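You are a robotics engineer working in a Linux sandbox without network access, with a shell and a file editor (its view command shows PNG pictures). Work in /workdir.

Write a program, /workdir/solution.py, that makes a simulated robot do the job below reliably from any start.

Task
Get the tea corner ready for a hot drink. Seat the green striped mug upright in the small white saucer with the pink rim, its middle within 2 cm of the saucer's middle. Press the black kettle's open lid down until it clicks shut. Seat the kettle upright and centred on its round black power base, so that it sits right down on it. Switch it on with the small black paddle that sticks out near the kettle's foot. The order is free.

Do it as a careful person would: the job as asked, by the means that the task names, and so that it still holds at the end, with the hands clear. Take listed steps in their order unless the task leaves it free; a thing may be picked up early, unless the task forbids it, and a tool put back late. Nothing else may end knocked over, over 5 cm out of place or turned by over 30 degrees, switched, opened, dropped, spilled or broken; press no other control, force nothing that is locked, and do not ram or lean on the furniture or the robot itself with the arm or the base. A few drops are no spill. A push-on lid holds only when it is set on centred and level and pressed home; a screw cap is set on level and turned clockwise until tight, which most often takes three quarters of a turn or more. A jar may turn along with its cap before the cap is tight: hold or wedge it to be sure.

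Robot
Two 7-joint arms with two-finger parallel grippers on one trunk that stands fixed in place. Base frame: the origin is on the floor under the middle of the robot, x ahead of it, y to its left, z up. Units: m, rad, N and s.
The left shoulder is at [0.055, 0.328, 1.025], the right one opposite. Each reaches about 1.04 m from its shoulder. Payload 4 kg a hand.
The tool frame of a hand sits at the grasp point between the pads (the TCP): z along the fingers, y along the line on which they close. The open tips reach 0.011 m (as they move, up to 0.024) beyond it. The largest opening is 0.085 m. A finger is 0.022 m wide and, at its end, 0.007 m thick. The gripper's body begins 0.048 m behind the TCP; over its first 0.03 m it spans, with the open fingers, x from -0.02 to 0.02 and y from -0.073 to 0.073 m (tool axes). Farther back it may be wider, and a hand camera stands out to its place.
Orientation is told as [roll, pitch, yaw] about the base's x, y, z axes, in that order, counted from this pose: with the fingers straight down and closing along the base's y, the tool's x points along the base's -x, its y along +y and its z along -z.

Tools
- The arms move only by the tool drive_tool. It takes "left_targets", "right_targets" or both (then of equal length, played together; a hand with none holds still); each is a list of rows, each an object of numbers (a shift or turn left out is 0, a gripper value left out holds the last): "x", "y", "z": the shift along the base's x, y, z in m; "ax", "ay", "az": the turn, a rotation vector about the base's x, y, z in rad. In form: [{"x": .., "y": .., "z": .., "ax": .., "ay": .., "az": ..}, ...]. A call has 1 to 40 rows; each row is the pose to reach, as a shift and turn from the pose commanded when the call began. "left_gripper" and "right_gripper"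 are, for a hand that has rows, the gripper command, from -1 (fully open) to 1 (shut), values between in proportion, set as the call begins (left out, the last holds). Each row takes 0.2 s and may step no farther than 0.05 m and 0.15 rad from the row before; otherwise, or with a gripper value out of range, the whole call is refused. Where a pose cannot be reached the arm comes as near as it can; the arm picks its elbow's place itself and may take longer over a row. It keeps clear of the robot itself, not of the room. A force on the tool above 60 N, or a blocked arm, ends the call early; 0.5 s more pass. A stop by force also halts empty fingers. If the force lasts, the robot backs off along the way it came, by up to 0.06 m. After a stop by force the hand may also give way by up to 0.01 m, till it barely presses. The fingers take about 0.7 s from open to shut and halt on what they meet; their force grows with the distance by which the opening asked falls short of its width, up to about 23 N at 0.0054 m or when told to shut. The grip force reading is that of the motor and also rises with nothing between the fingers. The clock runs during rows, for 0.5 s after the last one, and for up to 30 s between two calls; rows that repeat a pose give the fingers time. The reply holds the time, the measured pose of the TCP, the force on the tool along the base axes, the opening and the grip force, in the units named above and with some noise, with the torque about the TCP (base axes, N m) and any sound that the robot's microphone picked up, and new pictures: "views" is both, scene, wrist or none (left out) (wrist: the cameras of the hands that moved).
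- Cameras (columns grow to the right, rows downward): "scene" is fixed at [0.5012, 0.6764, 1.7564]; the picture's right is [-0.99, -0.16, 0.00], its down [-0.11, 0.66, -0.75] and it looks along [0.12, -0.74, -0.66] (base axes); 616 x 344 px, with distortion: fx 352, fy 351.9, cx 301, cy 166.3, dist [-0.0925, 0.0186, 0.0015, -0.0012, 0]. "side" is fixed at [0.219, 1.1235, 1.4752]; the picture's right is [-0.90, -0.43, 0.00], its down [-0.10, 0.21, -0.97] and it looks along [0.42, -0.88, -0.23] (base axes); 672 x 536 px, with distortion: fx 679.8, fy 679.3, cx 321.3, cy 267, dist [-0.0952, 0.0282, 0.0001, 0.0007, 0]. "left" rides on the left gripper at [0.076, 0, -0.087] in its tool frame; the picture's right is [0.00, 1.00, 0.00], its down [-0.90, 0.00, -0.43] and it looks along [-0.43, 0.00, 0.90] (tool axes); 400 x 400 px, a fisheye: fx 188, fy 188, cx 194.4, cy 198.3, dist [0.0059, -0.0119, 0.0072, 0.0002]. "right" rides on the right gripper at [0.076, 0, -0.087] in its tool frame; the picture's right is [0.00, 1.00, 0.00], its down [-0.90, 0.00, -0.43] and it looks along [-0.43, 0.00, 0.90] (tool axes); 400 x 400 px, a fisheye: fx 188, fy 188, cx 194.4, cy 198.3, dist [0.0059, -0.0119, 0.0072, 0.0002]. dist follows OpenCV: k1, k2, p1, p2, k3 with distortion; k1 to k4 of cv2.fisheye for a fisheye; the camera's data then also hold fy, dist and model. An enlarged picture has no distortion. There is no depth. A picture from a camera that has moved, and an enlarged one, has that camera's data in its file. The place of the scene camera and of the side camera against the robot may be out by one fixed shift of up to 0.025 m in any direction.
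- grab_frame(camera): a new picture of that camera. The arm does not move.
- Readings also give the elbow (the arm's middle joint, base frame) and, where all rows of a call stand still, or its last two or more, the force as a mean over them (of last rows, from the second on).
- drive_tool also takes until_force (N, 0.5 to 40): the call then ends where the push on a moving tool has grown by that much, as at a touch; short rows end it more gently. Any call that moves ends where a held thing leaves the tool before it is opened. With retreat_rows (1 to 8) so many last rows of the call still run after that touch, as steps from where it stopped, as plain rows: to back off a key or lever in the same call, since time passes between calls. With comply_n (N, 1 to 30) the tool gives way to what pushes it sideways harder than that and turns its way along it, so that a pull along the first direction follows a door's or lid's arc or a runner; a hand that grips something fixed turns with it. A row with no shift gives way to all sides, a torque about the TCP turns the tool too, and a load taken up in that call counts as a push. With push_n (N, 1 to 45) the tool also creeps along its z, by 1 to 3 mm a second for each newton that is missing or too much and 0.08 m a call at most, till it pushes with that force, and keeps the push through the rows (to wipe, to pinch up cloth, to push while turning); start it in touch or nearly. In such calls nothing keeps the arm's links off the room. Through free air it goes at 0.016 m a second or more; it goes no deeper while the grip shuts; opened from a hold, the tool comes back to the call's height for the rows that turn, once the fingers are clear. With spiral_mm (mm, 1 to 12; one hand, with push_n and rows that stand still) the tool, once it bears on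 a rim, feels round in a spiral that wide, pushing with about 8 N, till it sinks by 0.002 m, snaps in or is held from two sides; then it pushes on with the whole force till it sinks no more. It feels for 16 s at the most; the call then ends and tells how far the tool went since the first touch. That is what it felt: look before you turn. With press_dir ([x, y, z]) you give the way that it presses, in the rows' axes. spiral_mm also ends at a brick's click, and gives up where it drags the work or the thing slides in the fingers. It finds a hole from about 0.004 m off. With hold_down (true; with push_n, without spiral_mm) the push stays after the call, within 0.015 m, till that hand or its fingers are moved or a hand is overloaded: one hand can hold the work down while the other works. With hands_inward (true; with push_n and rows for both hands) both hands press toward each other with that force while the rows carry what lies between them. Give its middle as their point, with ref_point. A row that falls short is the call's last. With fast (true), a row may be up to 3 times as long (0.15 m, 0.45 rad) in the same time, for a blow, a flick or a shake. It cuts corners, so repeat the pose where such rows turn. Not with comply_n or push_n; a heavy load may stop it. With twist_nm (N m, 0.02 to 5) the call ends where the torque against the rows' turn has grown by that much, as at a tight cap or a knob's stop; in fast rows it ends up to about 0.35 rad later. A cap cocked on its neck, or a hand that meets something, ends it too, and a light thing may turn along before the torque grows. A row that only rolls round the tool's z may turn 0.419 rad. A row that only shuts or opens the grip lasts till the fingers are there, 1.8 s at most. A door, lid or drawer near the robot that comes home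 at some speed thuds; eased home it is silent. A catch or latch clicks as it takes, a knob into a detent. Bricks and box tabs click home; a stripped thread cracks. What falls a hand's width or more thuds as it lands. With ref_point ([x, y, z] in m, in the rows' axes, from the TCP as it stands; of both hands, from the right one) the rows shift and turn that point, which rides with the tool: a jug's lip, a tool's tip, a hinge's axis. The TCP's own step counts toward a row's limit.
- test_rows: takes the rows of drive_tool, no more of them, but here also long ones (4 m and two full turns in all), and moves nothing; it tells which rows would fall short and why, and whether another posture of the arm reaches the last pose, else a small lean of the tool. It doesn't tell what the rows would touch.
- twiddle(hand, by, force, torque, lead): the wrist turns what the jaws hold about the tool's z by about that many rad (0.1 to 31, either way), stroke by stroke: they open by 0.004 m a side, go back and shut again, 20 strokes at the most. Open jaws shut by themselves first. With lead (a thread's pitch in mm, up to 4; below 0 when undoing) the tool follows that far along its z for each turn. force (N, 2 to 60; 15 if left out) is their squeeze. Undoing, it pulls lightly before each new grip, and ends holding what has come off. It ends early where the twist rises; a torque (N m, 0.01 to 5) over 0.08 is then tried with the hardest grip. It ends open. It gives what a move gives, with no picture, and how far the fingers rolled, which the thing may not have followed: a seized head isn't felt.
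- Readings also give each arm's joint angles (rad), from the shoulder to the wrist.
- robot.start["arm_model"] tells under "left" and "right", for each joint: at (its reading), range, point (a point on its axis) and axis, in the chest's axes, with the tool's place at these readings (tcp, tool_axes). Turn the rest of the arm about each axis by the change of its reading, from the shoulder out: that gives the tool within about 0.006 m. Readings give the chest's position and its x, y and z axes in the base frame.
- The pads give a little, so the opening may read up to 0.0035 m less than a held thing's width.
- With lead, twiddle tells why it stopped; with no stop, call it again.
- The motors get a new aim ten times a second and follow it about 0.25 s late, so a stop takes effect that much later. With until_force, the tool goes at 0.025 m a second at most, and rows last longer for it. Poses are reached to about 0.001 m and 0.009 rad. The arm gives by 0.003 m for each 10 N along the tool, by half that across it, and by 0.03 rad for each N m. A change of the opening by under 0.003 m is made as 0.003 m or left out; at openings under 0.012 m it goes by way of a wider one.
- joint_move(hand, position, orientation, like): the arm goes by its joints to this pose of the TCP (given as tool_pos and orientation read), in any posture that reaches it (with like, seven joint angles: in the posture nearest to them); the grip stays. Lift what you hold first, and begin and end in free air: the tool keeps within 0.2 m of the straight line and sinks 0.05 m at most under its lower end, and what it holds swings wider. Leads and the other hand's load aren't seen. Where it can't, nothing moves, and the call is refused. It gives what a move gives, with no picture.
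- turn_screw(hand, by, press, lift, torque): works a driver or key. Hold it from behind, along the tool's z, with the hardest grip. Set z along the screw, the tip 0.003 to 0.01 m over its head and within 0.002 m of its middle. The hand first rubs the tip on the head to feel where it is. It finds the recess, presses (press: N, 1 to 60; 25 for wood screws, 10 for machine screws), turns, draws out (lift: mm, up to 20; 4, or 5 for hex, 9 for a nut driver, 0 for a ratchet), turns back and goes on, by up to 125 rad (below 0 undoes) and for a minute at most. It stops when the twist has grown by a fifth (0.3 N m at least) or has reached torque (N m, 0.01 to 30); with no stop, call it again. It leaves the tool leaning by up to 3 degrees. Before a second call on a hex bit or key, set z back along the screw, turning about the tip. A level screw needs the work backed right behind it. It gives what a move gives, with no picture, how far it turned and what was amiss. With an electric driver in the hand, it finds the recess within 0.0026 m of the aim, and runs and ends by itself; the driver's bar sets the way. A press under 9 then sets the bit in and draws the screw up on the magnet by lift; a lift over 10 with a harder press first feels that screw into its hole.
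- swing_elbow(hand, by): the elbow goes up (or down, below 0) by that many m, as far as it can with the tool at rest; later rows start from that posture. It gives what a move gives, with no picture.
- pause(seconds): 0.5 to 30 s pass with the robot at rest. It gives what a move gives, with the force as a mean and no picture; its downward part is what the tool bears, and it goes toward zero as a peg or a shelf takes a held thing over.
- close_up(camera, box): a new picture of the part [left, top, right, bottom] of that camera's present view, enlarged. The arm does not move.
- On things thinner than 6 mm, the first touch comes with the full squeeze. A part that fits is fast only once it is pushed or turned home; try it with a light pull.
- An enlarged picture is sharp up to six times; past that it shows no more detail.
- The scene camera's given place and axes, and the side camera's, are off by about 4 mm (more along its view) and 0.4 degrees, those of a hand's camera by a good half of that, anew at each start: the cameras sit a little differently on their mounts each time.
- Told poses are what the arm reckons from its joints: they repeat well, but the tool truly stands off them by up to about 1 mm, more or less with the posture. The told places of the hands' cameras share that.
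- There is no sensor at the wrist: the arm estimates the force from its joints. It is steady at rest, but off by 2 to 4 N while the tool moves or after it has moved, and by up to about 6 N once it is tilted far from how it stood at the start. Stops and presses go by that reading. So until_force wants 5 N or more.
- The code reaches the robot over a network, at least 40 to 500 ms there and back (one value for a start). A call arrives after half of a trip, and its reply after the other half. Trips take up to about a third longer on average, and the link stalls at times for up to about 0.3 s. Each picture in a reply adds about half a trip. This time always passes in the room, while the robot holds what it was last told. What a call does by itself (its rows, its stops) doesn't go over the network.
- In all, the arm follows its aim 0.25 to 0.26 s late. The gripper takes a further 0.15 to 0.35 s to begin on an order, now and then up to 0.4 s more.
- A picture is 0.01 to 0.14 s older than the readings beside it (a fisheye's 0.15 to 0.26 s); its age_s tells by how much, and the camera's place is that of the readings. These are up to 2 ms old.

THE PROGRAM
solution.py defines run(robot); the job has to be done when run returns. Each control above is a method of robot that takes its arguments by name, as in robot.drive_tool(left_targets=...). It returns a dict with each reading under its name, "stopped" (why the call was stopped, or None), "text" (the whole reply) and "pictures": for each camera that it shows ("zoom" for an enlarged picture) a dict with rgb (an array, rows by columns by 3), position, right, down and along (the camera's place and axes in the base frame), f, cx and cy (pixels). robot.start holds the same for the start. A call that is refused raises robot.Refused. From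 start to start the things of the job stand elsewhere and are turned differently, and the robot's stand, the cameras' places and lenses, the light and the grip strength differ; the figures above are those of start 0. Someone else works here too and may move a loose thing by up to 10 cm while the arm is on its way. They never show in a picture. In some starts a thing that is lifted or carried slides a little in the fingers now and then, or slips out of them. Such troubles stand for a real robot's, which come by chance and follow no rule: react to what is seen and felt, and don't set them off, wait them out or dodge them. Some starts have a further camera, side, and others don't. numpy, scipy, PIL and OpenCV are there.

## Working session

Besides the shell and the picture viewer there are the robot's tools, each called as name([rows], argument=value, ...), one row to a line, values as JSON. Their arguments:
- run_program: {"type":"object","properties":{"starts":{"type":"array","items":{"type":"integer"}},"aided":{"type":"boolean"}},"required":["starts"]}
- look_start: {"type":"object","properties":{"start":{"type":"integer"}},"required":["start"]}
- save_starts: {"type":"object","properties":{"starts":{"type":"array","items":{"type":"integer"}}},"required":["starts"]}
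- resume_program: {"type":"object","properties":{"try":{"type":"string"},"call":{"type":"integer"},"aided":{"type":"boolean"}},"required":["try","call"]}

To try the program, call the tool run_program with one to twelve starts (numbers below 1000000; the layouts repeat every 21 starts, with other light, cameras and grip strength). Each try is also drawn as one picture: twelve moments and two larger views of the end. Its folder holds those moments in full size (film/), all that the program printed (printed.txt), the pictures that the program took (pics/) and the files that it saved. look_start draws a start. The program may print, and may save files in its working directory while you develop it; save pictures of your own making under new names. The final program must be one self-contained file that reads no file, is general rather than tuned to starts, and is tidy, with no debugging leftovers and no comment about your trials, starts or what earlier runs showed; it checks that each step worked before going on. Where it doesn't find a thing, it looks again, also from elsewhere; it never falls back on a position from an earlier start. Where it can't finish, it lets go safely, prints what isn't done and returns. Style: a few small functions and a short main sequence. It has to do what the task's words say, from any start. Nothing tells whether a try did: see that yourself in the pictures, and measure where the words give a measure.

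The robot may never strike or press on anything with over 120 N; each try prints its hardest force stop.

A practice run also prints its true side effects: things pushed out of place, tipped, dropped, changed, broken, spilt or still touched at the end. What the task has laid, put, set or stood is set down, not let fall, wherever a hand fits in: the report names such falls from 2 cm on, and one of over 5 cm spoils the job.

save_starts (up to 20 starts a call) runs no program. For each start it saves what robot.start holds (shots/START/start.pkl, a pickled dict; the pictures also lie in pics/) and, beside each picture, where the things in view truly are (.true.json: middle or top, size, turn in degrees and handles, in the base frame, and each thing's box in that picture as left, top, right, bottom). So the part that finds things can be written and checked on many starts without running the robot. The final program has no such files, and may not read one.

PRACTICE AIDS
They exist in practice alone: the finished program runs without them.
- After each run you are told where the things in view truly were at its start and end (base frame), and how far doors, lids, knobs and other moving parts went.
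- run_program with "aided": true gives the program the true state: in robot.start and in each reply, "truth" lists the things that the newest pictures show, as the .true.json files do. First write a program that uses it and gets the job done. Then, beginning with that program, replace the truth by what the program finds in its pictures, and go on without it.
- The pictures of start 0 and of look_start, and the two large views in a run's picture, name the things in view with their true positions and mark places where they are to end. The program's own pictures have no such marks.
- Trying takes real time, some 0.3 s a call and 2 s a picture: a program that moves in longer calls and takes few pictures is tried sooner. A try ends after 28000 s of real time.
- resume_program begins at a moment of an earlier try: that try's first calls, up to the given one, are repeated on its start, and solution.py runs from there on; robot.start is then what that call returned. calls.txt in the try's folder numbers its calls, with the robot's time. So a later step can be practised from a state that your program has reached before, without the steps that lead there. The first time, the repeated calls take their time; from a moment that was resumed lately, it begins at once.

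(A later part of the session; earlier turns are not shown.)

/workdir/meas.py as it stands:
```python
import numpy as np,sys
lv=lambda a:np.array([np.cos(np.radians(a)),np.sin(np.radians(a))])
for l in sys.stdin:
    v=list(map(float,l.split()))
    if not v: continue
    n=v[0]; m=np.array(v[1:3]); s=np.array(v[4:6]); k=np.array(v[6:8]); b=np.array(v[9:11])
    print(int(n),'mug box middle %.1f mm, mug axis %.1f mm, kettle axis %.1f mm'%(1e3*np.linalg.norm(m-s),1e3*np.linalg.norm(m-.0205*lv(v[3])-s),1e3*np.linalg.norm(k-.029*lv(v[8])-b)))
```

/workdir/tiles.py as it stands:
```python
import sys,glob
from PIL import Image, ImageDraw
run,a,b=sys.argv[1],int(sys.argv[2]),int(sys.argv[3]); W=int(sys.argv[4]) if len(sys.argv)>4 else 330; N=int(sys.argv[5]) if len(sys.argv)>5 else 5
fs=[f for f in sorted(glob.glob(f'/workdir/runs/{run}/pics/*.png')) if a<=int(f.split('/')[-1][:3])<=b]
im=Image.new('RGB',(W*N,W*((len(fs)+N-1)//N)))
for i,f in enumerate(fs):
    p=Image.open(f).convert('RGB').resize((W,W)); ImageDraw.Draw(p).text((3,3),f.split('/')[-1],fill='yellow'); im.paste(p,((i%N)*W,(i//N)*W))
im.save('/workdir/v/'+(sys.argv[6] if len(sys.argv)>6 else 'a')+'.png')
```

run_program(starts=[160,161,162,163,164,165,166,167,168,169,170,171])

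```text
start 160: the program ran to its end; ended at 280 s after 167 calls; force stops 0; side effects: none; picture: runs/043_start160/film.png
truly, at the start (base frame, m): green mug middle [0.604, 0.279, 0.993], turned 180.0 degrees; rose saucer middle [0.789, -0.009, 0.955], turned 170.0 degrees; kettle lid middle [0.569, 0.009, 1.209], turned to 81.9 degrees (shut 0.0, open 82.0); kettle middle [0.571, -0.013, 1.047], turned 94.0 degrees; kettle base top [0.664, -0.364, 0.962], turned -144.0 degrees; kettle switch middle [0.662, 0.018, 0.967], turned to -0.0 degrees (shut 0.0, open 14.0); kettle base middle [0.664, -0.364, 0.956], turned -74.0 degrees
truly, at the end (base frame, m): green mug middle [0.774, 0.003, 1.0], turned 144.0 degrees; rose saucer middle [0.789, -0.008, 0.955], turned 170.0 degrees; kettle lid middle [0.66, -0.366, 1.17], turned to -0.0 degrees (shut 0.0, open 82.0); kettle middle [0.636, -0.356, 1.063], turned 159.0 degrees; kettle base top [0.664, -0.364, 0.962], turned -144.0 degrees; kettle switch middle [0.646, -0.261, 0.974], turned to 14.0 degrees (shut 0.0, open 14.0); kettle base middle [0.664, -0.364, 0.956], turned -74.0 degrees
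truly, parts that move: kettle lid turns from 0 (shut) to 82 (open) degrees: 81.9 at the start, -0 to 81.9 on the way, -0 at the end; kettle switch turns from 0 (shut) to 14 (open) degrees: -0 at the start, -0 to 14 on the way, 14 at the end; pull-out table slides from 0 (shut) to 340 (open) mm: 0 at the start, 0 to 0 on the way, 0 at the end; odds drawer slides from 0 (shut) to 350 (open) mm: 0 at the start, 0 to 0 on the way, 0 at the end; egg cup drawer slides from 0 (shut) to 350 (open) mm: 0 at the start, 0 to 0 on the way, 0 at the end; tea box lid turns from 0 (shut) to 92 (open) degrees: -0 at the start, -0 to -0 on the way, -0 at the end; bread bin lid turns from 0 (shut) to 78 (open) degrees: -0 at the start, -0 to -0 on the way, -0 at the end; cutlery drawer slides from 0 (shut) to 350 (open) mm: 0 at the start, 0 to 0 on the way, 0 at the end
The tea corner is ready.

start 161: the program ran to its end; ended at 339 s after 175 calls; force stops 0; side effects: none; picture: runs/043_start161/film.png
truly, at the start (base frame, m): green mug middle [0.564, 0.38, 0.993], turned 180.0 degrees; rose saucer middle [0.666, 0.087, 0.955], turned -14.0 degrees; kettle lid middle [0.625, -0.072, 1.209], turned to 81.9 degrees (shut 0.0, open 82.0); kettle middle [0.647, -0.072, 1.047], turned 179.0 degrees; kettle base top [0.673, -0.36, 0.962], turned -116.0 degrees; kettle switch middle [0.625, 0.021, 0.967], turned to -0.0 degrees (shut 0.0, open 14.0); kettle base middle [0.673, -0.36, 0.956], turned -46.0 degrees
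truly, at the end (base frame, m): green mug middle [0.651, 0.098, 1.0], turned 145.0 degrees; rose saucer middle [0.666, 0.087, 0.955], turned -14.0 degrees; kettle lid middle [0.67, -0.357, 1.17], turned to -0.0 degrees (shut 0.0, open 82.0); kettle middle [0.646, -0.348, 1.063], turned 161.0 degrees; kettle base top [0.673, -0.36, 0.962], turned -116.0 degrees; kettle switch middle [0.652, -0.253, 0.974], turned to 14.0 degrees (shut 0.0, open 14.0); kettle base middle [0.673, -0.36, 0.956], turned -46.0 degrees
truly, parts that move: kettle lid turns from 0 (shut) to 82 (open) degrees: 81.9 at the start, -0 to 81.9 on the way, -0 at the end; kettle switch turns from 0 (shut) to 14 (open) degrees: -0 at the start, -0 to 14 on the way, 14 at the end; pull-out table slides from 0 (shut) to 340 (open) mm: 0 at the start, 0 to 0 on the way, 0 at the end; egg cup drawer slides from 0 (shut) to 350 (open) mm: 0 at the start, 0 to 0 on the way, 0 at the end; odds drawer slides from 0 (shut) to 350 (open) mm: 0 at the start, 0 to 0 on the way, 0 at the end; tea box lid turns from 0 (shut) to 92 (open) degrees: -0 at the start, -0 to -0 on the way, -0 at the end; bread bin lid turns from 0 (shut) to 78 (open) degrees: -0 at the start, -0 to -0 on the way, -0 at the end; cutlery drawer slides from 0 (shut) to 350 (open) mm: 0 at the start, 0 to 0 on the way, 0 at the end
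The tea corner is ready.

start 162: the program ran to its end; ended at 273 s after 161 calls; force stops 0; side effects: none; picture: runs/043_start162/film.png
truly, at the start (base frame, m): green mug middle [0.545, 0.483, 0.993], turned 180.0 degrees; rose saucer middle [0.767, 0.211, 0.955], turned 25.0 degrees; kettle lid middle [0.562, -0.049, 1.209], turned to 81.9 degrees (shut 0.0, open 82.0); kettle middle [0.56, -0.071, 1.047], turned 83.0 degrees; kettle base top [0.641, -0.334, 0.962], turned -118.0 degrees; kettle switch middle [0.655, -0.059, 0.967], turned to -0.0 degrees (shut 0.0, open 14.0); kettle base middle [0.641, -0.334, 0.956], turned -48.0 degrees
truly, at the end (base frame, m): green mug middle [0.754, 0.225, 1.0], turned 133.0 degrees; rose saucer middle [0.767, 0.211, 0.955], turned 25.0 degrees; kettle lid middle [0.639, -0.331, 1.17], turned to -0.0 degrees (shut 0.0, open 82.0); kettle middle [0.615, -0.322, 1.063], turned 161.0 degrees; kettle base top [0.641, -0.334, 0.962], turned -118.0 degrees; kettle switch middle [0.623, -0.228, 0.974], turned to 14.0 degrees (shut 0.0, open 14.0); kettle base middle [0.641, -0.334, 0.956], turned -48.0 degrees
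truly, parts that move: kettle lid turns from 0 (shut) to 82 (open) degrees: 81.9 at the start, -0 to 81.9 on the way, -0 at the end; kettle switch turns from 0 (shut) to 14 (open) degrees: -0 at the start, -0 to 14 on the way, 14 at the end; pull-out table slides from 0 (shut) to 340 (open) mm: 0 at the start, 0 to 0 on the way, 0 at the end; odds drawer slides from 0 (shut) to 350 (open) mm: 0 at the start, 0 to 0 on the way, 0 at the end; egg cup drawer slides from 0 (shut) to 350 (open) mm: 0 at the start, 0 to 0 on the way, 0 at the end; bread bin lid turns from 0 (shut) to 78 (open) degrees: -0 at the start, -0 to -0 on the way, -0 at the end; cutlery drawer slides from 0 (shut) to 350 (open) mm: 0 at the start, 0 to 0 on the way, 0 at the end; tea box lid turns from 0 (shut) to 92 (open) degrees: -0 at the start, -0 to -0 on the way, -0 at the end
The tea corner is ready.

start 163: the program ran to its end; ended at 455 s after 334 calls; force stops 0; side effects: none; picture: runs/043_start163/film.png
truly, at the start (base frame, m): green mug middle [0.794, 0.398, 0.993], turned 180.0 degrees; rose saucer middle [0.857, 0.19, 0.955], turned 30.0 degrees; kettle lid middle [0.624, -0.019, 1.209], turned to 81.9 degrees (shut 0.0, open 82.0); kettle middle [0.641, -0.004, 1.047], turned -139.0 degrees; kettle base top [0.776, -0.26, 0.962], turned 12.0 degrees; kettle switch middle [0.562, 0.051, 0.967], turned to -0.0 degrees (shut 0.0, open 14.0); kettle base middle [0.776, -0.26, 0.956], turned 82.0 degrees
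truly, at the end (base frame, m): green mug middle [0.841, 0.201, 1.0], turned 145.0 degrees; rose saucer middle [0.857, 0.191, 0.955], turned 31.0 degrees; kettle lid middle [0.81, -0.26, 1.17], turned to -0.0 degrees (shut 0.0, open 82.0); kettle middle [0.792, -0.278, 1.063], turned -132.0 degrees; kettle base top [0.813, -0.252, 0.962], turned -16.0 degrees; kettle switch middle [0.708, -0.235, 0.974], turned to 14.0 degrees (shut 0.0, open 14.0)
truly, parts that move: kettle lid turns from 0 (shut) to 82 (open) degrees: 81.9 at the start, -0 to 81.9 on the way, -0 at the end; kettle switch turns from 0 (shut) to 14 (open) degrees: -0 at the start, -0 to 14 on the way, 14 at the end; pull-out table slides from 0 (shut) to 340 (open) mm: 0 at the start, 0 to 0 on the way, 0 at the end; strip lamp switch turns from 0 (shut) to 18 (open) degrees: 0 at the start, 0 to 0 on the way, 0 at the end; odds drawer slides from 0 (shut) to 350 (open) mm: 0 at the start, 0 to 0 on the way, 0 at the end; egg cup drawer slides from 0 (shut) to 350 (open) mm: 0 at the start, 0 to 0 on the way, 0 at the end; tea box lid turns from 0 (shut) to 92 (open) degrees: -0 at the start, -0 to -0 on the way, -0 at the end; bread bin lid turns from 0 (shut) to 78 (open) degrees: -0 at the start, -0 to -0 on the way, -0 at the end
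Seat the kettle on its base: the kettle could not be centred over the base.
The tea corner is ready.

start 164: the program ran to its end; ended at 265 s after 186 calls; force stops 0; side effects: none; picture: runs/043_start164/film.png
truly, at the start (base frame, m): green mug middle [0.759, 0.39, 0.993], turned 180.0 degrees; rose saucer middle [0.815, -0.026, 0.955], turned 0.0 degrees; kettle lid middle [0.628, -0.004, 1.209], turned to 81.9 degrees (shut 0.0, open 82.0); kettle middle [0.627, -0.026, 1.047], turned 87.0 degrees; kettle base top [0.731, -0.381, 0.962], turned -64.0 degrees; kettle switch middle [0.721, -0.007, 0.967], turned to -0.0 degrees (shut 0.0, open 14.0); kettle base middle [0.731, -0.381, 0.956], turned 6.0 degrees
truly, at the end (base frame, m): green mug middle [0.8, -0.014, 1.0], turned 140.0 degrees; rose saucer middle [0.814, -0.026, 0.955], turned 0.0 degrees; kettle lid middle [0.729, -0.378, 1.17], turned to -0.0 degrees (shut 0.0, open 82.0); kettle middle [0.705, -0.369, 1.063], turned 161.0 degrees; kettle base top [0.731, -0.381, 0.962], turned -64.0 degrees; kettle switch middle [0.713, -0.274, 0.974], turned to 14.0 degrees (shut 0.0, open 14.0); kettle base middle [0.731, -0.381, 0.956], turned 6.0 degrees
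truly, parts that move: kettle lid turns from 0 (shut) to 82 (open) degrees: 81.9 at the start, -0 to 81.9 on the way, -0 at the end; kettle switch turns from 0 (shut) to 14 (open) degrees: -0 at the start, -0 to 14 on the way, 14 at the end; pull-out table slides from 0 (shut) to 340 (open) mm: 0 at the start, 0 to 0 on the way, 0 at the end; strip lamp switch turns from 0 (shut) to 18 (open) degrees: 0 at the start, 0 to 0 on the way, 0 at the end; odds drawer slides from 0 (shut) to 350 (open) mm: 0 at the start, 0 to 0 on the way, 0 at the end; egg cup drawer slides from 0 (shut) to 350 (open) mm: 0 at the start, 0 to 0 on the way, 0 at the end; tea box lid turns from 0 (shut) to 92 (open) degrees: -0 at the start, -0 to -0 on the way, -0 at the end; left microwave door turns from 0 (shut) to 100 (open) degrees: 0 at the start, 0 to 0 on the way, 0 at the end
The tea corner is ready.

start 165: the program ran to its end; ended at 237 s after 162 calls; force stops 0; side effects: none; picture: runs/043_start165/film.png
truly, at the start (base frame, m): green mug middle [0.65, 0.397, 0.993], turned 180.0 degrees; rose saucer middle [0.747, 0.167, 0.955], turned -165.0 degrees; kettle lid middle [0.606, -0.103, 1.209], turned to 81.9 degrees (shut 0.0, open 82.0); kettle middle [0.623, -0.088, 1.047], turned -140.0 degrees; kettle base top [0.767, -0.397, 0.962], turned 90.0 degrees; kettle switch middle [0.544, -0.033, 0.967], turned to -0.0 degrees (shut 0.0, open 14.0); kettle base middle [0.767, -0.397, 0.956], turned 160.0 degrees
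truly, at the end (base frame, m): green mug middle [0.732, 0.177, 1.0], turned 146.0 degrees; rose saucer middle [0.747, 0.167, 0.955], turned -165.0 degrees; kettle lid middle [0.767, -0.398, 1.17], turned to -0.0 degrees (shut 0.0, open 82.0); kettle middle [0.75, -0.417, 1.063], turned -130.0 degrees; kettle base top [0.767, -0.397, 0.962], turned 90.0 degrees; kettle switch middle [0.664, -0.375, 0.974], turned to 14.0 degrees (shut 0.0, open 14.0)
truly, parts that move: kettle lid turns from 0 (shut) to 82 (open) degrees: 81.9 at the start, -0 to 81.9 on the way, -0 at the end; kettle switch turns from 0 (shut) to 14 (open) degrees: -0 at the start, -0 to 14 on the way, 14 at the end; pull-out table slides from 0 (shut) to 340 (open) mm: 0 at the start, 0 to 0 on the way, 0 at the end; odds drawer slides from 0 (shut) to 350 (open) mm: 0 at the start, 0 to 0 on the way, 0 at the end; egg cup drawer slides from 0 (shut) to 350 (open) mm: 0 at the start, 0 to 0 on the way, 0 at the end; tea box lid turns from 0 (shut) to 92 (open) degrees: -0 at the start, -0 to -0 on the way, -0 at the end; bread bin lid turns from 0 (shut) to 78 (open) degrees: -0 at the start, -0 to -0 on the way, -0 at the end; cutlery drawer slides from 0 (shut) to 350 (open) mm: 0 at the start, 0 to 0 on the way, 0 at the end
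The tea corner is ready.

start 166: the program ran to its end; ended at 327 s after 183 calls; force stops 0; side effects: none; picture: runs/043_start166/film.png
truly, at the start (base frame, m): green mug middle [0.538, 0.323, 0.993], turned 180.0 degrees; rose saucer middle [0.746, 0.05, 0.955], turned -166.0 degrees; kettle lid middle [0.544, -0.08, 1.209], turned to 81.9 degrees (shut 0.0, open 82.0); kettle middle [0.566, -0.08, 1.047], turned 180.0 degrees; kettle base top [0.735, -0.416, 0.962], turned 39.0 degrees; kettle switch middle [0.542, 0.013, 0.967], turned to -0.0 degrees (shut 0.0, open 14.0); kettle base middle [0.735, -0.416, 0.956], turned 109.0 degrees
truly, at the end (base frame, m): green mug middle [0.73, 0.061, 1.0], turned 145.0 degrees; rose saucer middle [0.745, 0.05, 0.955], turned -166.0 degrees; kettle lid middle [0.731, -0.416, 1.17], turned to -0.0 degrees (shut 0.0, open 82.0); kettle middle [0.707, -0.406, 1.063], turned 160.0 degrees; kettle base top [0.735, -0.416, 0.962], turned 39.0 degrees; kettle switch middle [0.716, -0.312, 0.974], turned to 14.0 degrees (shut 0.0, open 14.0); kettle base middle [0.735, -0.416, 0.956], turned 109.0 degrees
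truly, parts that move: kettle lid turns from 0 (shut) to 82 (open) degrees: 81.9 at the start, -0 to 81.9 on the way, -0 at the end; kettle switch turns from 0 (shut) to 14 (open) degrees: -0 at the start, -0 to 14 on the way, 14 at the end; pull-out table slides from 0 (shut) to 340 (open) mm: 0 at the start, 0 to 0 on the way, 0 at the end; odds drawer slides from 0 (shut) to 350 (open) mm: 0 at the start, 0 to 0 on the way, 0 at the end; egg cup drawer slides from 0 (shut) to 350 (open) mm: 0 at the start, 0 to 0 on the way, 0 at the end; tea box lid turns from 0 (shut) to 92 (open) degrees: -0 at the start, -0 to -0 on the way, -0 at the end; left microwave door turns from 0 (shut) to 100 (open) degrees: 0 at the start, 0 to 0 on the way, 0 at the end; bread bin lid turns from 0 (shut) to 78 (open) degrees: -0 at the start, -0 to -0 on the way, -0 at the end
The tea corner is ready.

start 167: the program ran to its end; ended at 269 s after 171 calls; force stops 0; side effects: none; picture: runs/043_start167/film.png
truly, at the start (base frame, m): green mug middle [0.823, 0.279, 0.993], turned 180.0 degrees; rose saucer middle [0.769, 0.052, 0.955], turned 139.0 degrees; kettle lid middle [0.568, -0.155, 1.209], turned to 81.9 degrees (shut 0.0, open 82.0); kettle middle [0.568, -0.177, 1.047], turned 88.0 degrees; kettle base top [0.746, -0.42, 0.962], turned -150.0 degrees; kettle switch middle [0.662, -0.156, 0.967], turned to -0.0 degrees (shut 0.0, open 14.0); kettle base middle [0.746, -0.42, 0.956], turned -80.0 degrees
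truly, at the end (base frame, m): green mug middle [0.761, 0.069, 1.0], turned 117.0 degrees; rose saucer middle [0.769, 0.052, 0.955], turned 139.0 degrees; kettle lid middle [0.745, -0.422, 1.17], turned to -0.0 degrees (shut 0.0, open 82.0); kettle middle [0.721, -0.414, 1.063], turned 162.0 degrees; kettle base top [0.746, -0.42, 0.962], turned -150.0 degrees; kettle switch middle [0.727, -0.319, 0.974], turned to 14.0 degrees (shut 0.0, open 14.0)
truly, parts that move: kettle lid turns from 0 (shut) to 82 (open) degrees: 81.9 at the start, -0 to 81.9 on the way, -0 at the end; kettle switch turns from 0 (shut) to 14 (open) degrees: -0 at the start, -0 to 14 on the way, 14 at the end; pull-out table slides from 0 (shut) to 340 (open) mm: 0 at the start, 0 to 0 on the way, 0 at the end; odds drawer slides from 0 (shut) to 350 (open) mm: 0 at the start, 0 to 0 on the way, 0 at the end; egg cup drawer slides from 0 (shut) to 350 (open) mm: 0 at the start, 0 to 0 on the way, 0 at the end; tea box lid turns from 0 (shut) to 92 (open) degrees: -0 at the start, -0 to -0 on the way, -0 at the end; left microwave door turns from 0 (shut) to 100 (open) degrees: 0 at the start, 0 to 0 on the way, 0 at the end; bread bin lid turns from 0 (shut) to 78 (open) degrees: -0 at the start, -0 to -0 on the way, -0 at the end
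The tea corner is ready.

start 168: the program ran to its end; ended at 361 s after 174 calls; force stops 0; side effects: none; picture: runs/043_start168/film.png
truly, at the start (base frame, m): green mug middle [0.757, 0.305, 0.993], turned 180.0 degrees; rose saucer middle [0.761, 0.11, 0.955], turned 78.0 degrees; kettle lid middle [0.634, -0.06, 1.209], turned to 81.9 degrees (shut 0.0, open 82.0); kettle middle [0.657, -0.063, 1.047], turned 170.0 degrees; kettle base top [0.682, -0.449, 0.962], turned 103.0 degrees; kettle switch middle [0.648, 0.033, 0.967], turned to -0.0 degrees (shut 0.0, open 14.0); kettle base middle [0.682, -0.449, 0.956], turned 173.0 degrees
truly, at the end (base frame, m): green mug middle [0.749, 0.124, 1.0], turned 131.0 degrees; rose saucer middle [0.761, 0.11, 0.955], turned 77.0 degrees; kettle lid middle [0.679, -0.45, 1.17], turned to -0.0 degrees (shut 0.0, open 82.0); kettle middle [0.655, -0.441, 1.063], turned 160.0 degrees; kettle base top [0.682, -0.449, 0.962], turned 103.0 degrees; kettle switch middle [0.664, -0.346, 0.974], turned to 14.0 degrees (shut 0.0, open 14.0); kettle base middle [0.682, -0.449, 0.956], turned 173.0 degrees
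truly, parts that move: kettle lid turns from 0 (shut) to 82 (open) degrees: 81.9 at the start, -0 to 81.9 on the way, -0 at the end; kettle switch turns from 0 (shut) to 14 (open) degrees: -0 at the start, -0 to 14 on the way, 14 at the end; pull-out table slides from 0 (shut) to 340 (open) mm: 0 at the start, 0 to 0 on the way, 0 at the end; strip lamp switch turns from 0 (shut) to 18 (open) degrees: 0 at the start, 0 to 0 on the way, 0 at the end; egg cup drawer slides from 0 (shut) to 350 (open) mm: 0 at the start, 0 to 0 on the way, 0 at the end; odds drawer slides from 0 (shut) to 350 (open) mm: 0 at the start, 0 to 0 on the way, 0 at the end; tea box lid turns from 0 (shut) to 92 (open) degrees: -0 at the start, -0 to -0 on the way, -0 at the end; bread bin lid turns from 0 (shut) to 78 (open) degrees: -0 at the start, -0 to -0 on the way, -0 at the end
The tea corner is ready.

start 169: the program ran to its end; ended at 306 s after 212 calls; force stops 0; side effects: none; picture: runs/043_start169/film.png
truly, at the start (base frame, m): green mug middle [0.612, 0.385, 0.993], turned 180.0 degrees; rose saucer middle [0.716, 0.235, 0.955], turned -20.0 degrees; kettle lid middle [0.578, 0.036, 1.209], turned to 81.9 degrees (shut 0.0, open 82.0); kettle middle [0.6, 0.035, 1.047], turned 176.0 degrees; kettle base top [0.76, -0.209, 0.962], turned 127.0 degrees; kettle switch middle [0.582, 0.13, 0.967], turned to -0.0 degrees (shut 0.0, open 14.0); kettle base middle [0.76, -0.209, 0.956], turned -163.0 degrees
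truly, at the end (base frame, m): green mug middle [0.701, 0.246, 1.0], turned 145.0 degrees; rose saucer middle [0.716, 0.235, 0.955], turned -20.0 degrees; kettle lid middle [0.757, -0.204, 1.17], turned to -0.0 degrees (shut 0.0, open 82.0); kettle middle [0.734, -0.195, 1.063], turned 161.0 degrees; kettle base top [0.76, -0.209, 0.962], turned 127.0 degrees; kettle switch middle [0.741, -0.1, 0.974], turned to 14.0 degrees (shut 0.0, open 14.0)
truly, parts that move: kettle lid turns from 0 (shut) to 82 (open) degrees: 81.9 at the start, -0 to 81.9 on the way, -0 at the end; kettle switch turns from 0 (shut) to 14 (open) degrees: -0 at the start, -0 to 14 on the way, 14 at the end; pull-out table slides from 0 (shut) to 340 (open) mm: 0 at the start, 0 to 0 on the way, 0 at the end; strip lamp switch turns from 0 (shut) to 18 (open) degrees: 0 at the start, 0 to 0 on the way, 0 at the end; odds drawer slides from 0 (shut) to 350 (open) mm: 0 at the start, 0 to 0 on the way, 0 at the end; egg cup drawer slides from 0 (shut) to 350 (open) mm: 0 at the start, 0 to 0 on the way, 0 at the end; tea box lid turns from 0 (shut) to 92 (open) degrees: -0 at the start, -0 to -0 on the way, -0 at the end; bread bin lid turns from 0 (shut) to 78 (open) degrees: -0 at the start, -0 to -0 on the way, -0 at the end
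Seat the mug in the saucer: the mug slid down in the fingers.
Seat the mug in the saucer: the mug slid down in the fingers.
The tea corner is ready.

start 170: the program ran to its end; ended at 271 s after 188 calls; force stops 0; side effects: none; picture: runs/043_start170/film.png
truly, at the start (base frame, m): green mug middle [0.641, 0.311, 0.993], turned 180.0 degrees; rose saucer middle [0.853, 0.232, 0.955], turned -128.0 degrees; kettle lid middle [0.747, -0.023, 1.209], turned to 81.9 degrees (shut 0.0, open 82.0); kettle middle [0.769, -0.021, 1.047], turned -175.0 degrees; kettle base top [0.814, -0.31, 0.962], turned -11.0 degrees; kettle switch middle [0.736, 0.07, 0.967], turned to -0.0 degrees (shut 0.0, open 14.0)
truly, at the end (base frame, m): green mug middle [0.838, 0.243, 1.0], turned 144.0 degrees; rose saucer middle [0.853, 0.232, 0.955], turned -128.0 degrees; kettle lid middle [0.812, -0.307, 1.17], turned to -0.0 degrees (shut 0.0, open 82.0); kettle middle [0.788, -0.299, 1.063], turned 162.0 degrees; kettle base top [0.814, -0.31, 0.962], turned -11.0 degrees; kettle switch middle [0.794, -0.204, 0.974], turned to 14.0 degrees (shut 0.0, open 14.0)
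truly, parts that move: kettle lid turns from 0 (shut) to 82 (open) degrees: 81.9 at the start, -0 to 81.9 on the way, -0 at the end; kettle switch turns from 0 (shut) to 14 (open) degrees: -0 at the start, -0 to 14 on the way, 14 at the end; pull-out table slides from 0 (shut) to 340 (open) mm: 0 at the start, 0 to 0 on the way, 0 at the end; tea box lid turns from 0 (shut) to 92 (open) degrees: -0 at the start, -0 to -0 on the way, -0 at the end; egg cup drawer slides from 0 (shut) to 350 (open) mm: 0 at the start, 0 to 0 on the way, 0 at the end; odds drawer slides from 0 (shut) to 350 (open) mm: 0 at the start, 0 to 0 on the way, 0 at the end; left microwave door turns from 0 (shut) to 100 (open) degrees: 0 at the start, 0 to 0 on the way, 0 at the end; bread bin lid turns from 0 (shut) to 78 (open) degrees: -0 at the start, -0 to -0 on the way, -0 at the end
The tea corner is ready.

start 171: the program ran to its end; ended at 324 s after 175 calls; force stops 0; side effects: none; picture: runs/043_start171/film.png
truly, at the start (base frame, m): green mug middle [0.705, 0.32, 0.993], turned 180.0 degrees; rose saucer middle [0.802, 0.146, 0.955], turned -96.0 degrees; kettle lid middle [0.629, -0.081, 1.209], turned to 81.9 degrees (shut 0.0, open 82.0); kettle middle [0.651, -0.08, 1.047], turned -180.0 degrees; kettle base top [0.724, -0.266, 0.962], turned 120.0 degrees; kettle switch middle [0.627, 0.013, 0.967], turned to -0.0 degrees (shut 0.0, open 14.0); kettle base middle [0.724, -0.266, 0.956], turned -170.0 degrees
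truly, at the end (base frame, m): green mug middle [0.786, 0.157, 1.0], turned 144.0 degrees; rose saucer middle [0.801, 0.147, 0.955], turned -96.0 degrees; kettle lid middle [0.722, -0.268, 1.17], turned to -0.0 degrees (shut 0.0, open 82.0); kettle middle [0.698, -0.259, 1.063], turned 161.0 degrees; kettle base top [0.724, -0.266, 0.962], turned 120.0 degrees; kettle switch middle [0.705, -0.164, 0.974], turned to 14.0 degrees (shut 0.0, open 14.0)
truly, parts that move: kettle lid turns from 0 (shut) to 82 (open) degrees: 81.9 at the start, -0 to 81.9 on the way, -0 at the end; kettle switch turns from 0 (shut) to 14 (open) degrees: -0 at the start, -0 to 14 on the way, 14 at the end; pull-out table slides from 0 (shut) to 340 (open) mm: 0 at the start, 0 to 0 on the way, 0 at the end; egg cup drawer slides from 0 (shut) to 350 (open) mm: 0 at the start, 0 to 0 on the way, 0 at the end; odds drawer slides from 0 (shut) to 350 (open) mm: 0 at the start, 0 to 0 on the way, 0 at the end; bread bin lid turns from 0 (shut) to 78 (open) degrees: -0 at the start, -0 to -0 on the way, -0 at the end; strip lamp switch turns from 0 (shut) to 18 (open) degrees: 0 at the start, 0 to 0 on the way, 0 at the end
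The tea corner is ready.
```

```bash
cd /workdir && python3 meas.py <<'E'
160 0.774 0.003 144 0.789 -0.008 0.636 -0.356 159 0.664 -0.364
161 0.651 0.098 145 0.666 0.087 0.646 -0.348 161 0.673 -0.36
162 0.754 0.225 133 0.767 0.211 0.615 -0.322 161 0.641 -0.334
163 0.841 0.201 145 0.857 0.191 0.792 -0.278 -132 0.813 -0.252
164 0.8 -0.014 140 0.814 -0.026 0.705 -0.369 161 0.731 -0.381
165 0.732 0.177 146 0.747 0.167 0.75 -0.417 -130 0.767 -0.397
166 0.73 0.061 145 0.745 0.05 0.707 -0.406 160 0.735 -0.416
167 0.761 0.069 117 0.769 0.052 0.721 -0.414 162 0.746 -0.42
168 0.749 0.124 131 0.761 0.11 0.655 -0.441 160 0.682 -0.449
169 0.701 0.246 145 0.716 0.235 0.734 -0.195 161 0.76 -0.209
170 0.838 0.243 144 0.853 0.232 0.788 -0.299 162 0.814 -0.31
171 0.786 0.157 144 0.801 0.147 0.698 -0.259 161 0.724 -0.266
E
sed -n 55,175p runs/043_start163/calls.txt | awk '{printf "%s:%s:%s ", $1,$2,substr($4,1,2)}'; python3 tiles.py 043_start163 104 200 225 8 a
```

```text
160 mug box middle 18.6 mm, mug axis 1.9 mm, kettle axis 2.6 mm
161 mug box middle 18.6 mm, mug axis 1.9 mm, kettle axis 2.6 mm
162 mug box middle 19.1 mm, mug axis 1.4 mm, kettle axis 2.9 mm
163 mug box middle 18.9 mm, mug axis 1.9 mm, kettle axis 4.7 mm
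164 mug box middle 18.4 mm, mug axis 2.1 mm, kettle axis 2.9 mm
165 mug box middle 18.0 mm, mug axis 2.5 mm, kettle axis 2.8 mm
166 mug box middle 18.6 mm, mug axis 1.9 mm, kettle axis 0.8 mm
167 mug box middle 18.8 mm, mug axis 1.8 mm, kettle axis 3.9 mm
168 mug box middle 18.4 mm, mug axis 2.1 mm, kettle axis 1.9 mm
169 mug box middle 18.6 mm, mug axis 1.9 mm, kettle axis 4.8 mm
170 mug box middle 18.6 mm, mug axis 1.9 mm, kettle axis 2.6 mm
171 mug box middle 18.0 mm, mug axis 2.6 mm, kettle axis 2.8 mm
55:105.5:dr 56:105.7:cl 57:106.0:gr 58:108.2:dr 59:108.4:cl 60:108.8:gr 61:111.0:dr 62:111.2:cl 63:111.6:gr 64:113.9:dr 65:114.1:cl 66:114.4:gr 67:116.7:dr 68:116.9:cl 69:117.2:gr 70:119.5:dr 71:123.3:jo 72:124.7:dr 73:124.8:cl 74:125.2:gr 75:125.9:cl 76:126.2:cl 77:128.3:dr 78:128.5:cl 79:128.8:gr 80:129.5:cl 81:129.9:cl 82:132.0:dr 83:132.2:cl 84:132.6:gr 85:133.3:cl 86:133.6:cl 87:136.4:dr 88:136.6:cl 89:137.0:gr 90:137.7:cl 91:138.0:cl 92:140.1:dr 93:140.3:cl 94:140.6:gr 95:141.4:cl 96:141.7:cl 97:144.2:dr 98:144.4:cl 99:144.7:gr 100:145.5:cl 101:145.8:cl 102:147.8:dr 103:148.0:cl 104:148.3:gr 105:149.1:cl 106:149.4:cl 107:151.5:dr 108:151.7:cl 109:152.0:gr 110:152.7:cl 111:153.1:cl 112:155.1:dr 113:155.3:cl 114:155.6:gr 115:156.3:cl 116:156.7:cl 117:157.2:gr 118:157.5:gr 119:158.1:cl 120:158.5:cl 121:162.2:dr 122:162.4:cl 123:162.7:gr 124:163.5:cl 125:163.8:cl 126:166.8:dr 127:167.0:cl 128:167.3:gr 129:168.1:cl 130:168.4:cl 131:168.9:gr 132:169.2:gr 133:169.9:cl 134:170.2:cl 135:173.3:dr 136:173.5:cl 137:173.8:gr 138:174.6:cl 139:174.9:cl 140:178.0:dr 141:180.3:dr 142:183.0:dr 143:185.8:dr 144:187.8:dr 145:191.1:jo 146:192.0:dr 147:193.7:dr 148:202.3:jo 149:203.7:dr 150:203.9:cl 151:204.2:cl 152:206.1:gr 153:206.4:gr 154:208.0:cl 155:208.4:cl 156:210.3:cl 157:210.6:cl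 158:221.6:jo 159:224.1:dr 160:224.3:cl 161:224.6:gr 162:228.7:dr 163:228.9:cl 164:229.2:gr 165:231.2:gr 166:231.5:gr 167:232.9:cl 168:233.2:gr 169:238.0:dr 170:240.7:dr 171:242.7:dr 172:242.9:cl 173:243.2:gr 174:246.3:dr 175:246.5:cl 
```

View /workdir/v/a.png

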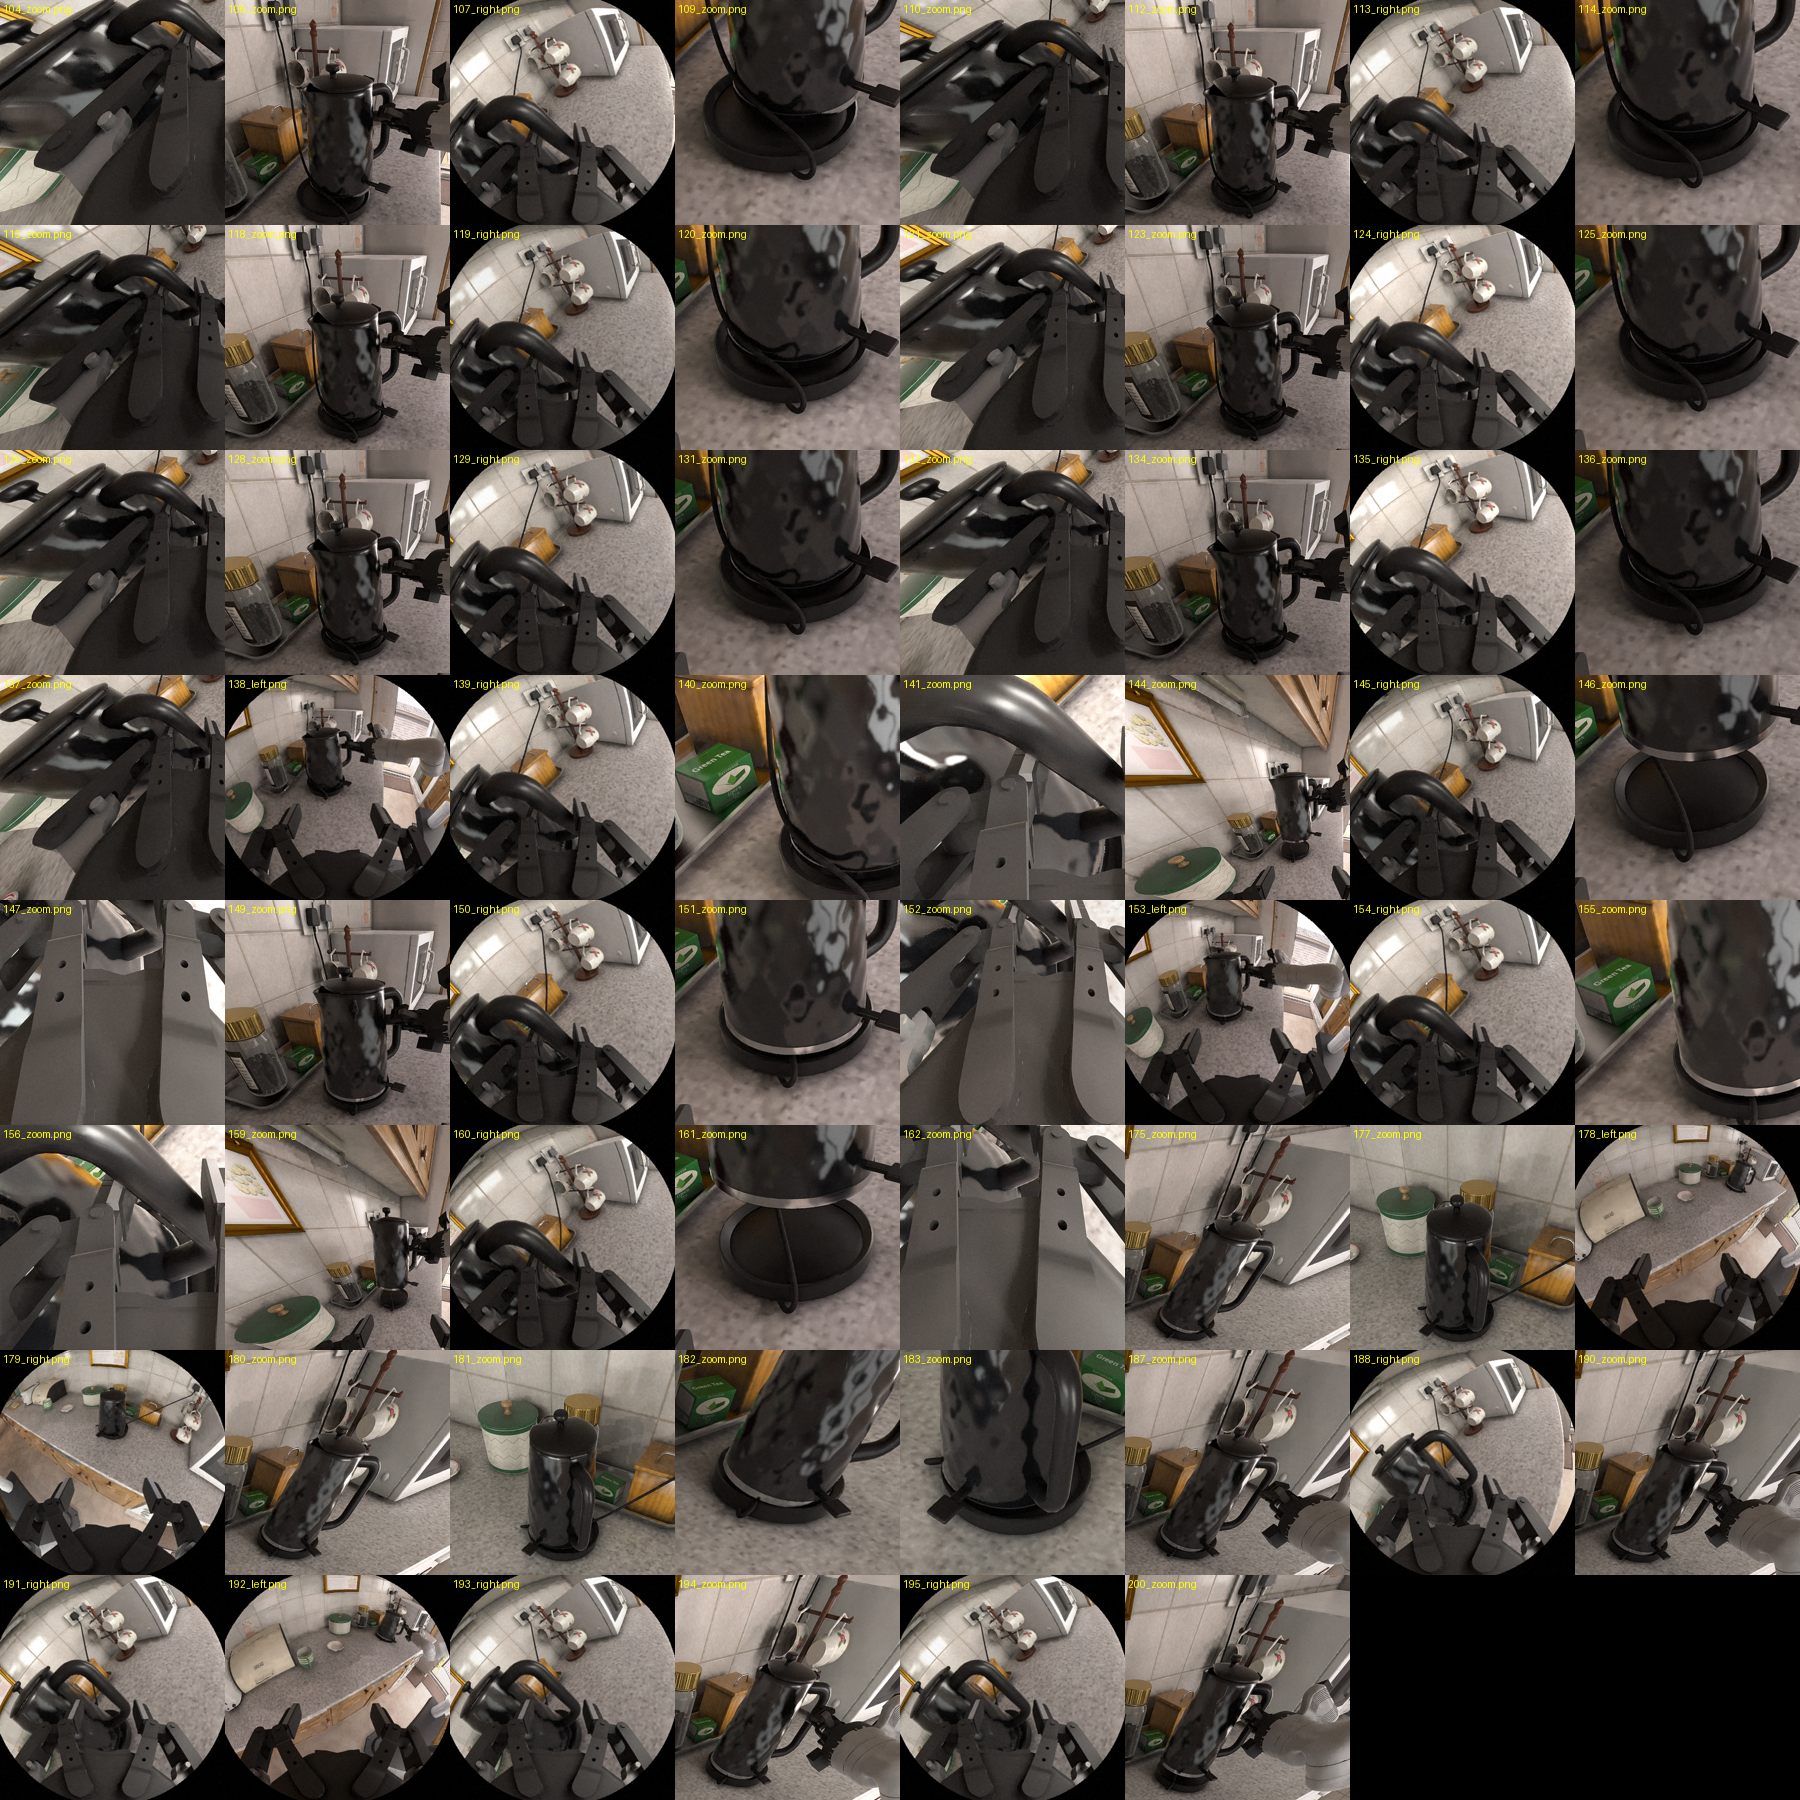

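```bash
cd /workdir && ls && wc -l solution.py p_*.py && cmp solution.py runs/043_*/solution.py 2>&1 | head -3; ls runs | tail -15
```

```text
aid1.py
aid2.py
c1.py
c2.py
c3.py
c4.pkl
c4.py
c5.py
c6.py
dev.py
e2.py
ed.py
ev.py
final.py
kl.py
lg.sh
meas.py
mk.sh
mkx.py
mot0.py
old1
old2
old3
old4
old5
old6
old7
old8
old9
p_debug.py
p_hand.py
p_head.py
p_job.py
p_vision.py
pics
probe.py
runs
sh2.py
shots
show.py
sm.sh
solution.py
start0
t1.py
t10.py
t11.py
t12.py
t13.py
t14.py
t15.py
t16.py
t17.py
t18.py
t19.py
t2.py
t20.py
t21.py
t22.py
t23.py
t24.py
t25.py
t26.py
t27.py
t28.py
t29.py
t3.py
t30.py
t31.py
t32.pkl
t32.py
t33.pkl
t33.py
t4.py
t5.py
t6.py
t7.py
t8.py
t9.py
tab.py
tab.txt
tiles.py
u1.py
u2.py
u3.py
u4.py
u5.pkl
u5.py
u6.py
v
  803 solution.py
   87 p_debug.py
  144 p_hand.py
   81 p_head.py
  361 p_job.py
  217 p_vision.py
 1693 total
cmp: invalid --ignore-initial value ‘runs/043_start161/solution.py’
cmp: Try 'cmp --help' for more information.
040_start128
041_start145
042_start128
043_start160
043_start161
043_start162
043_start163
043_start164
043_start165
043_start166
043_start167
043_start168
043_start169
043_start170
043_start171
```

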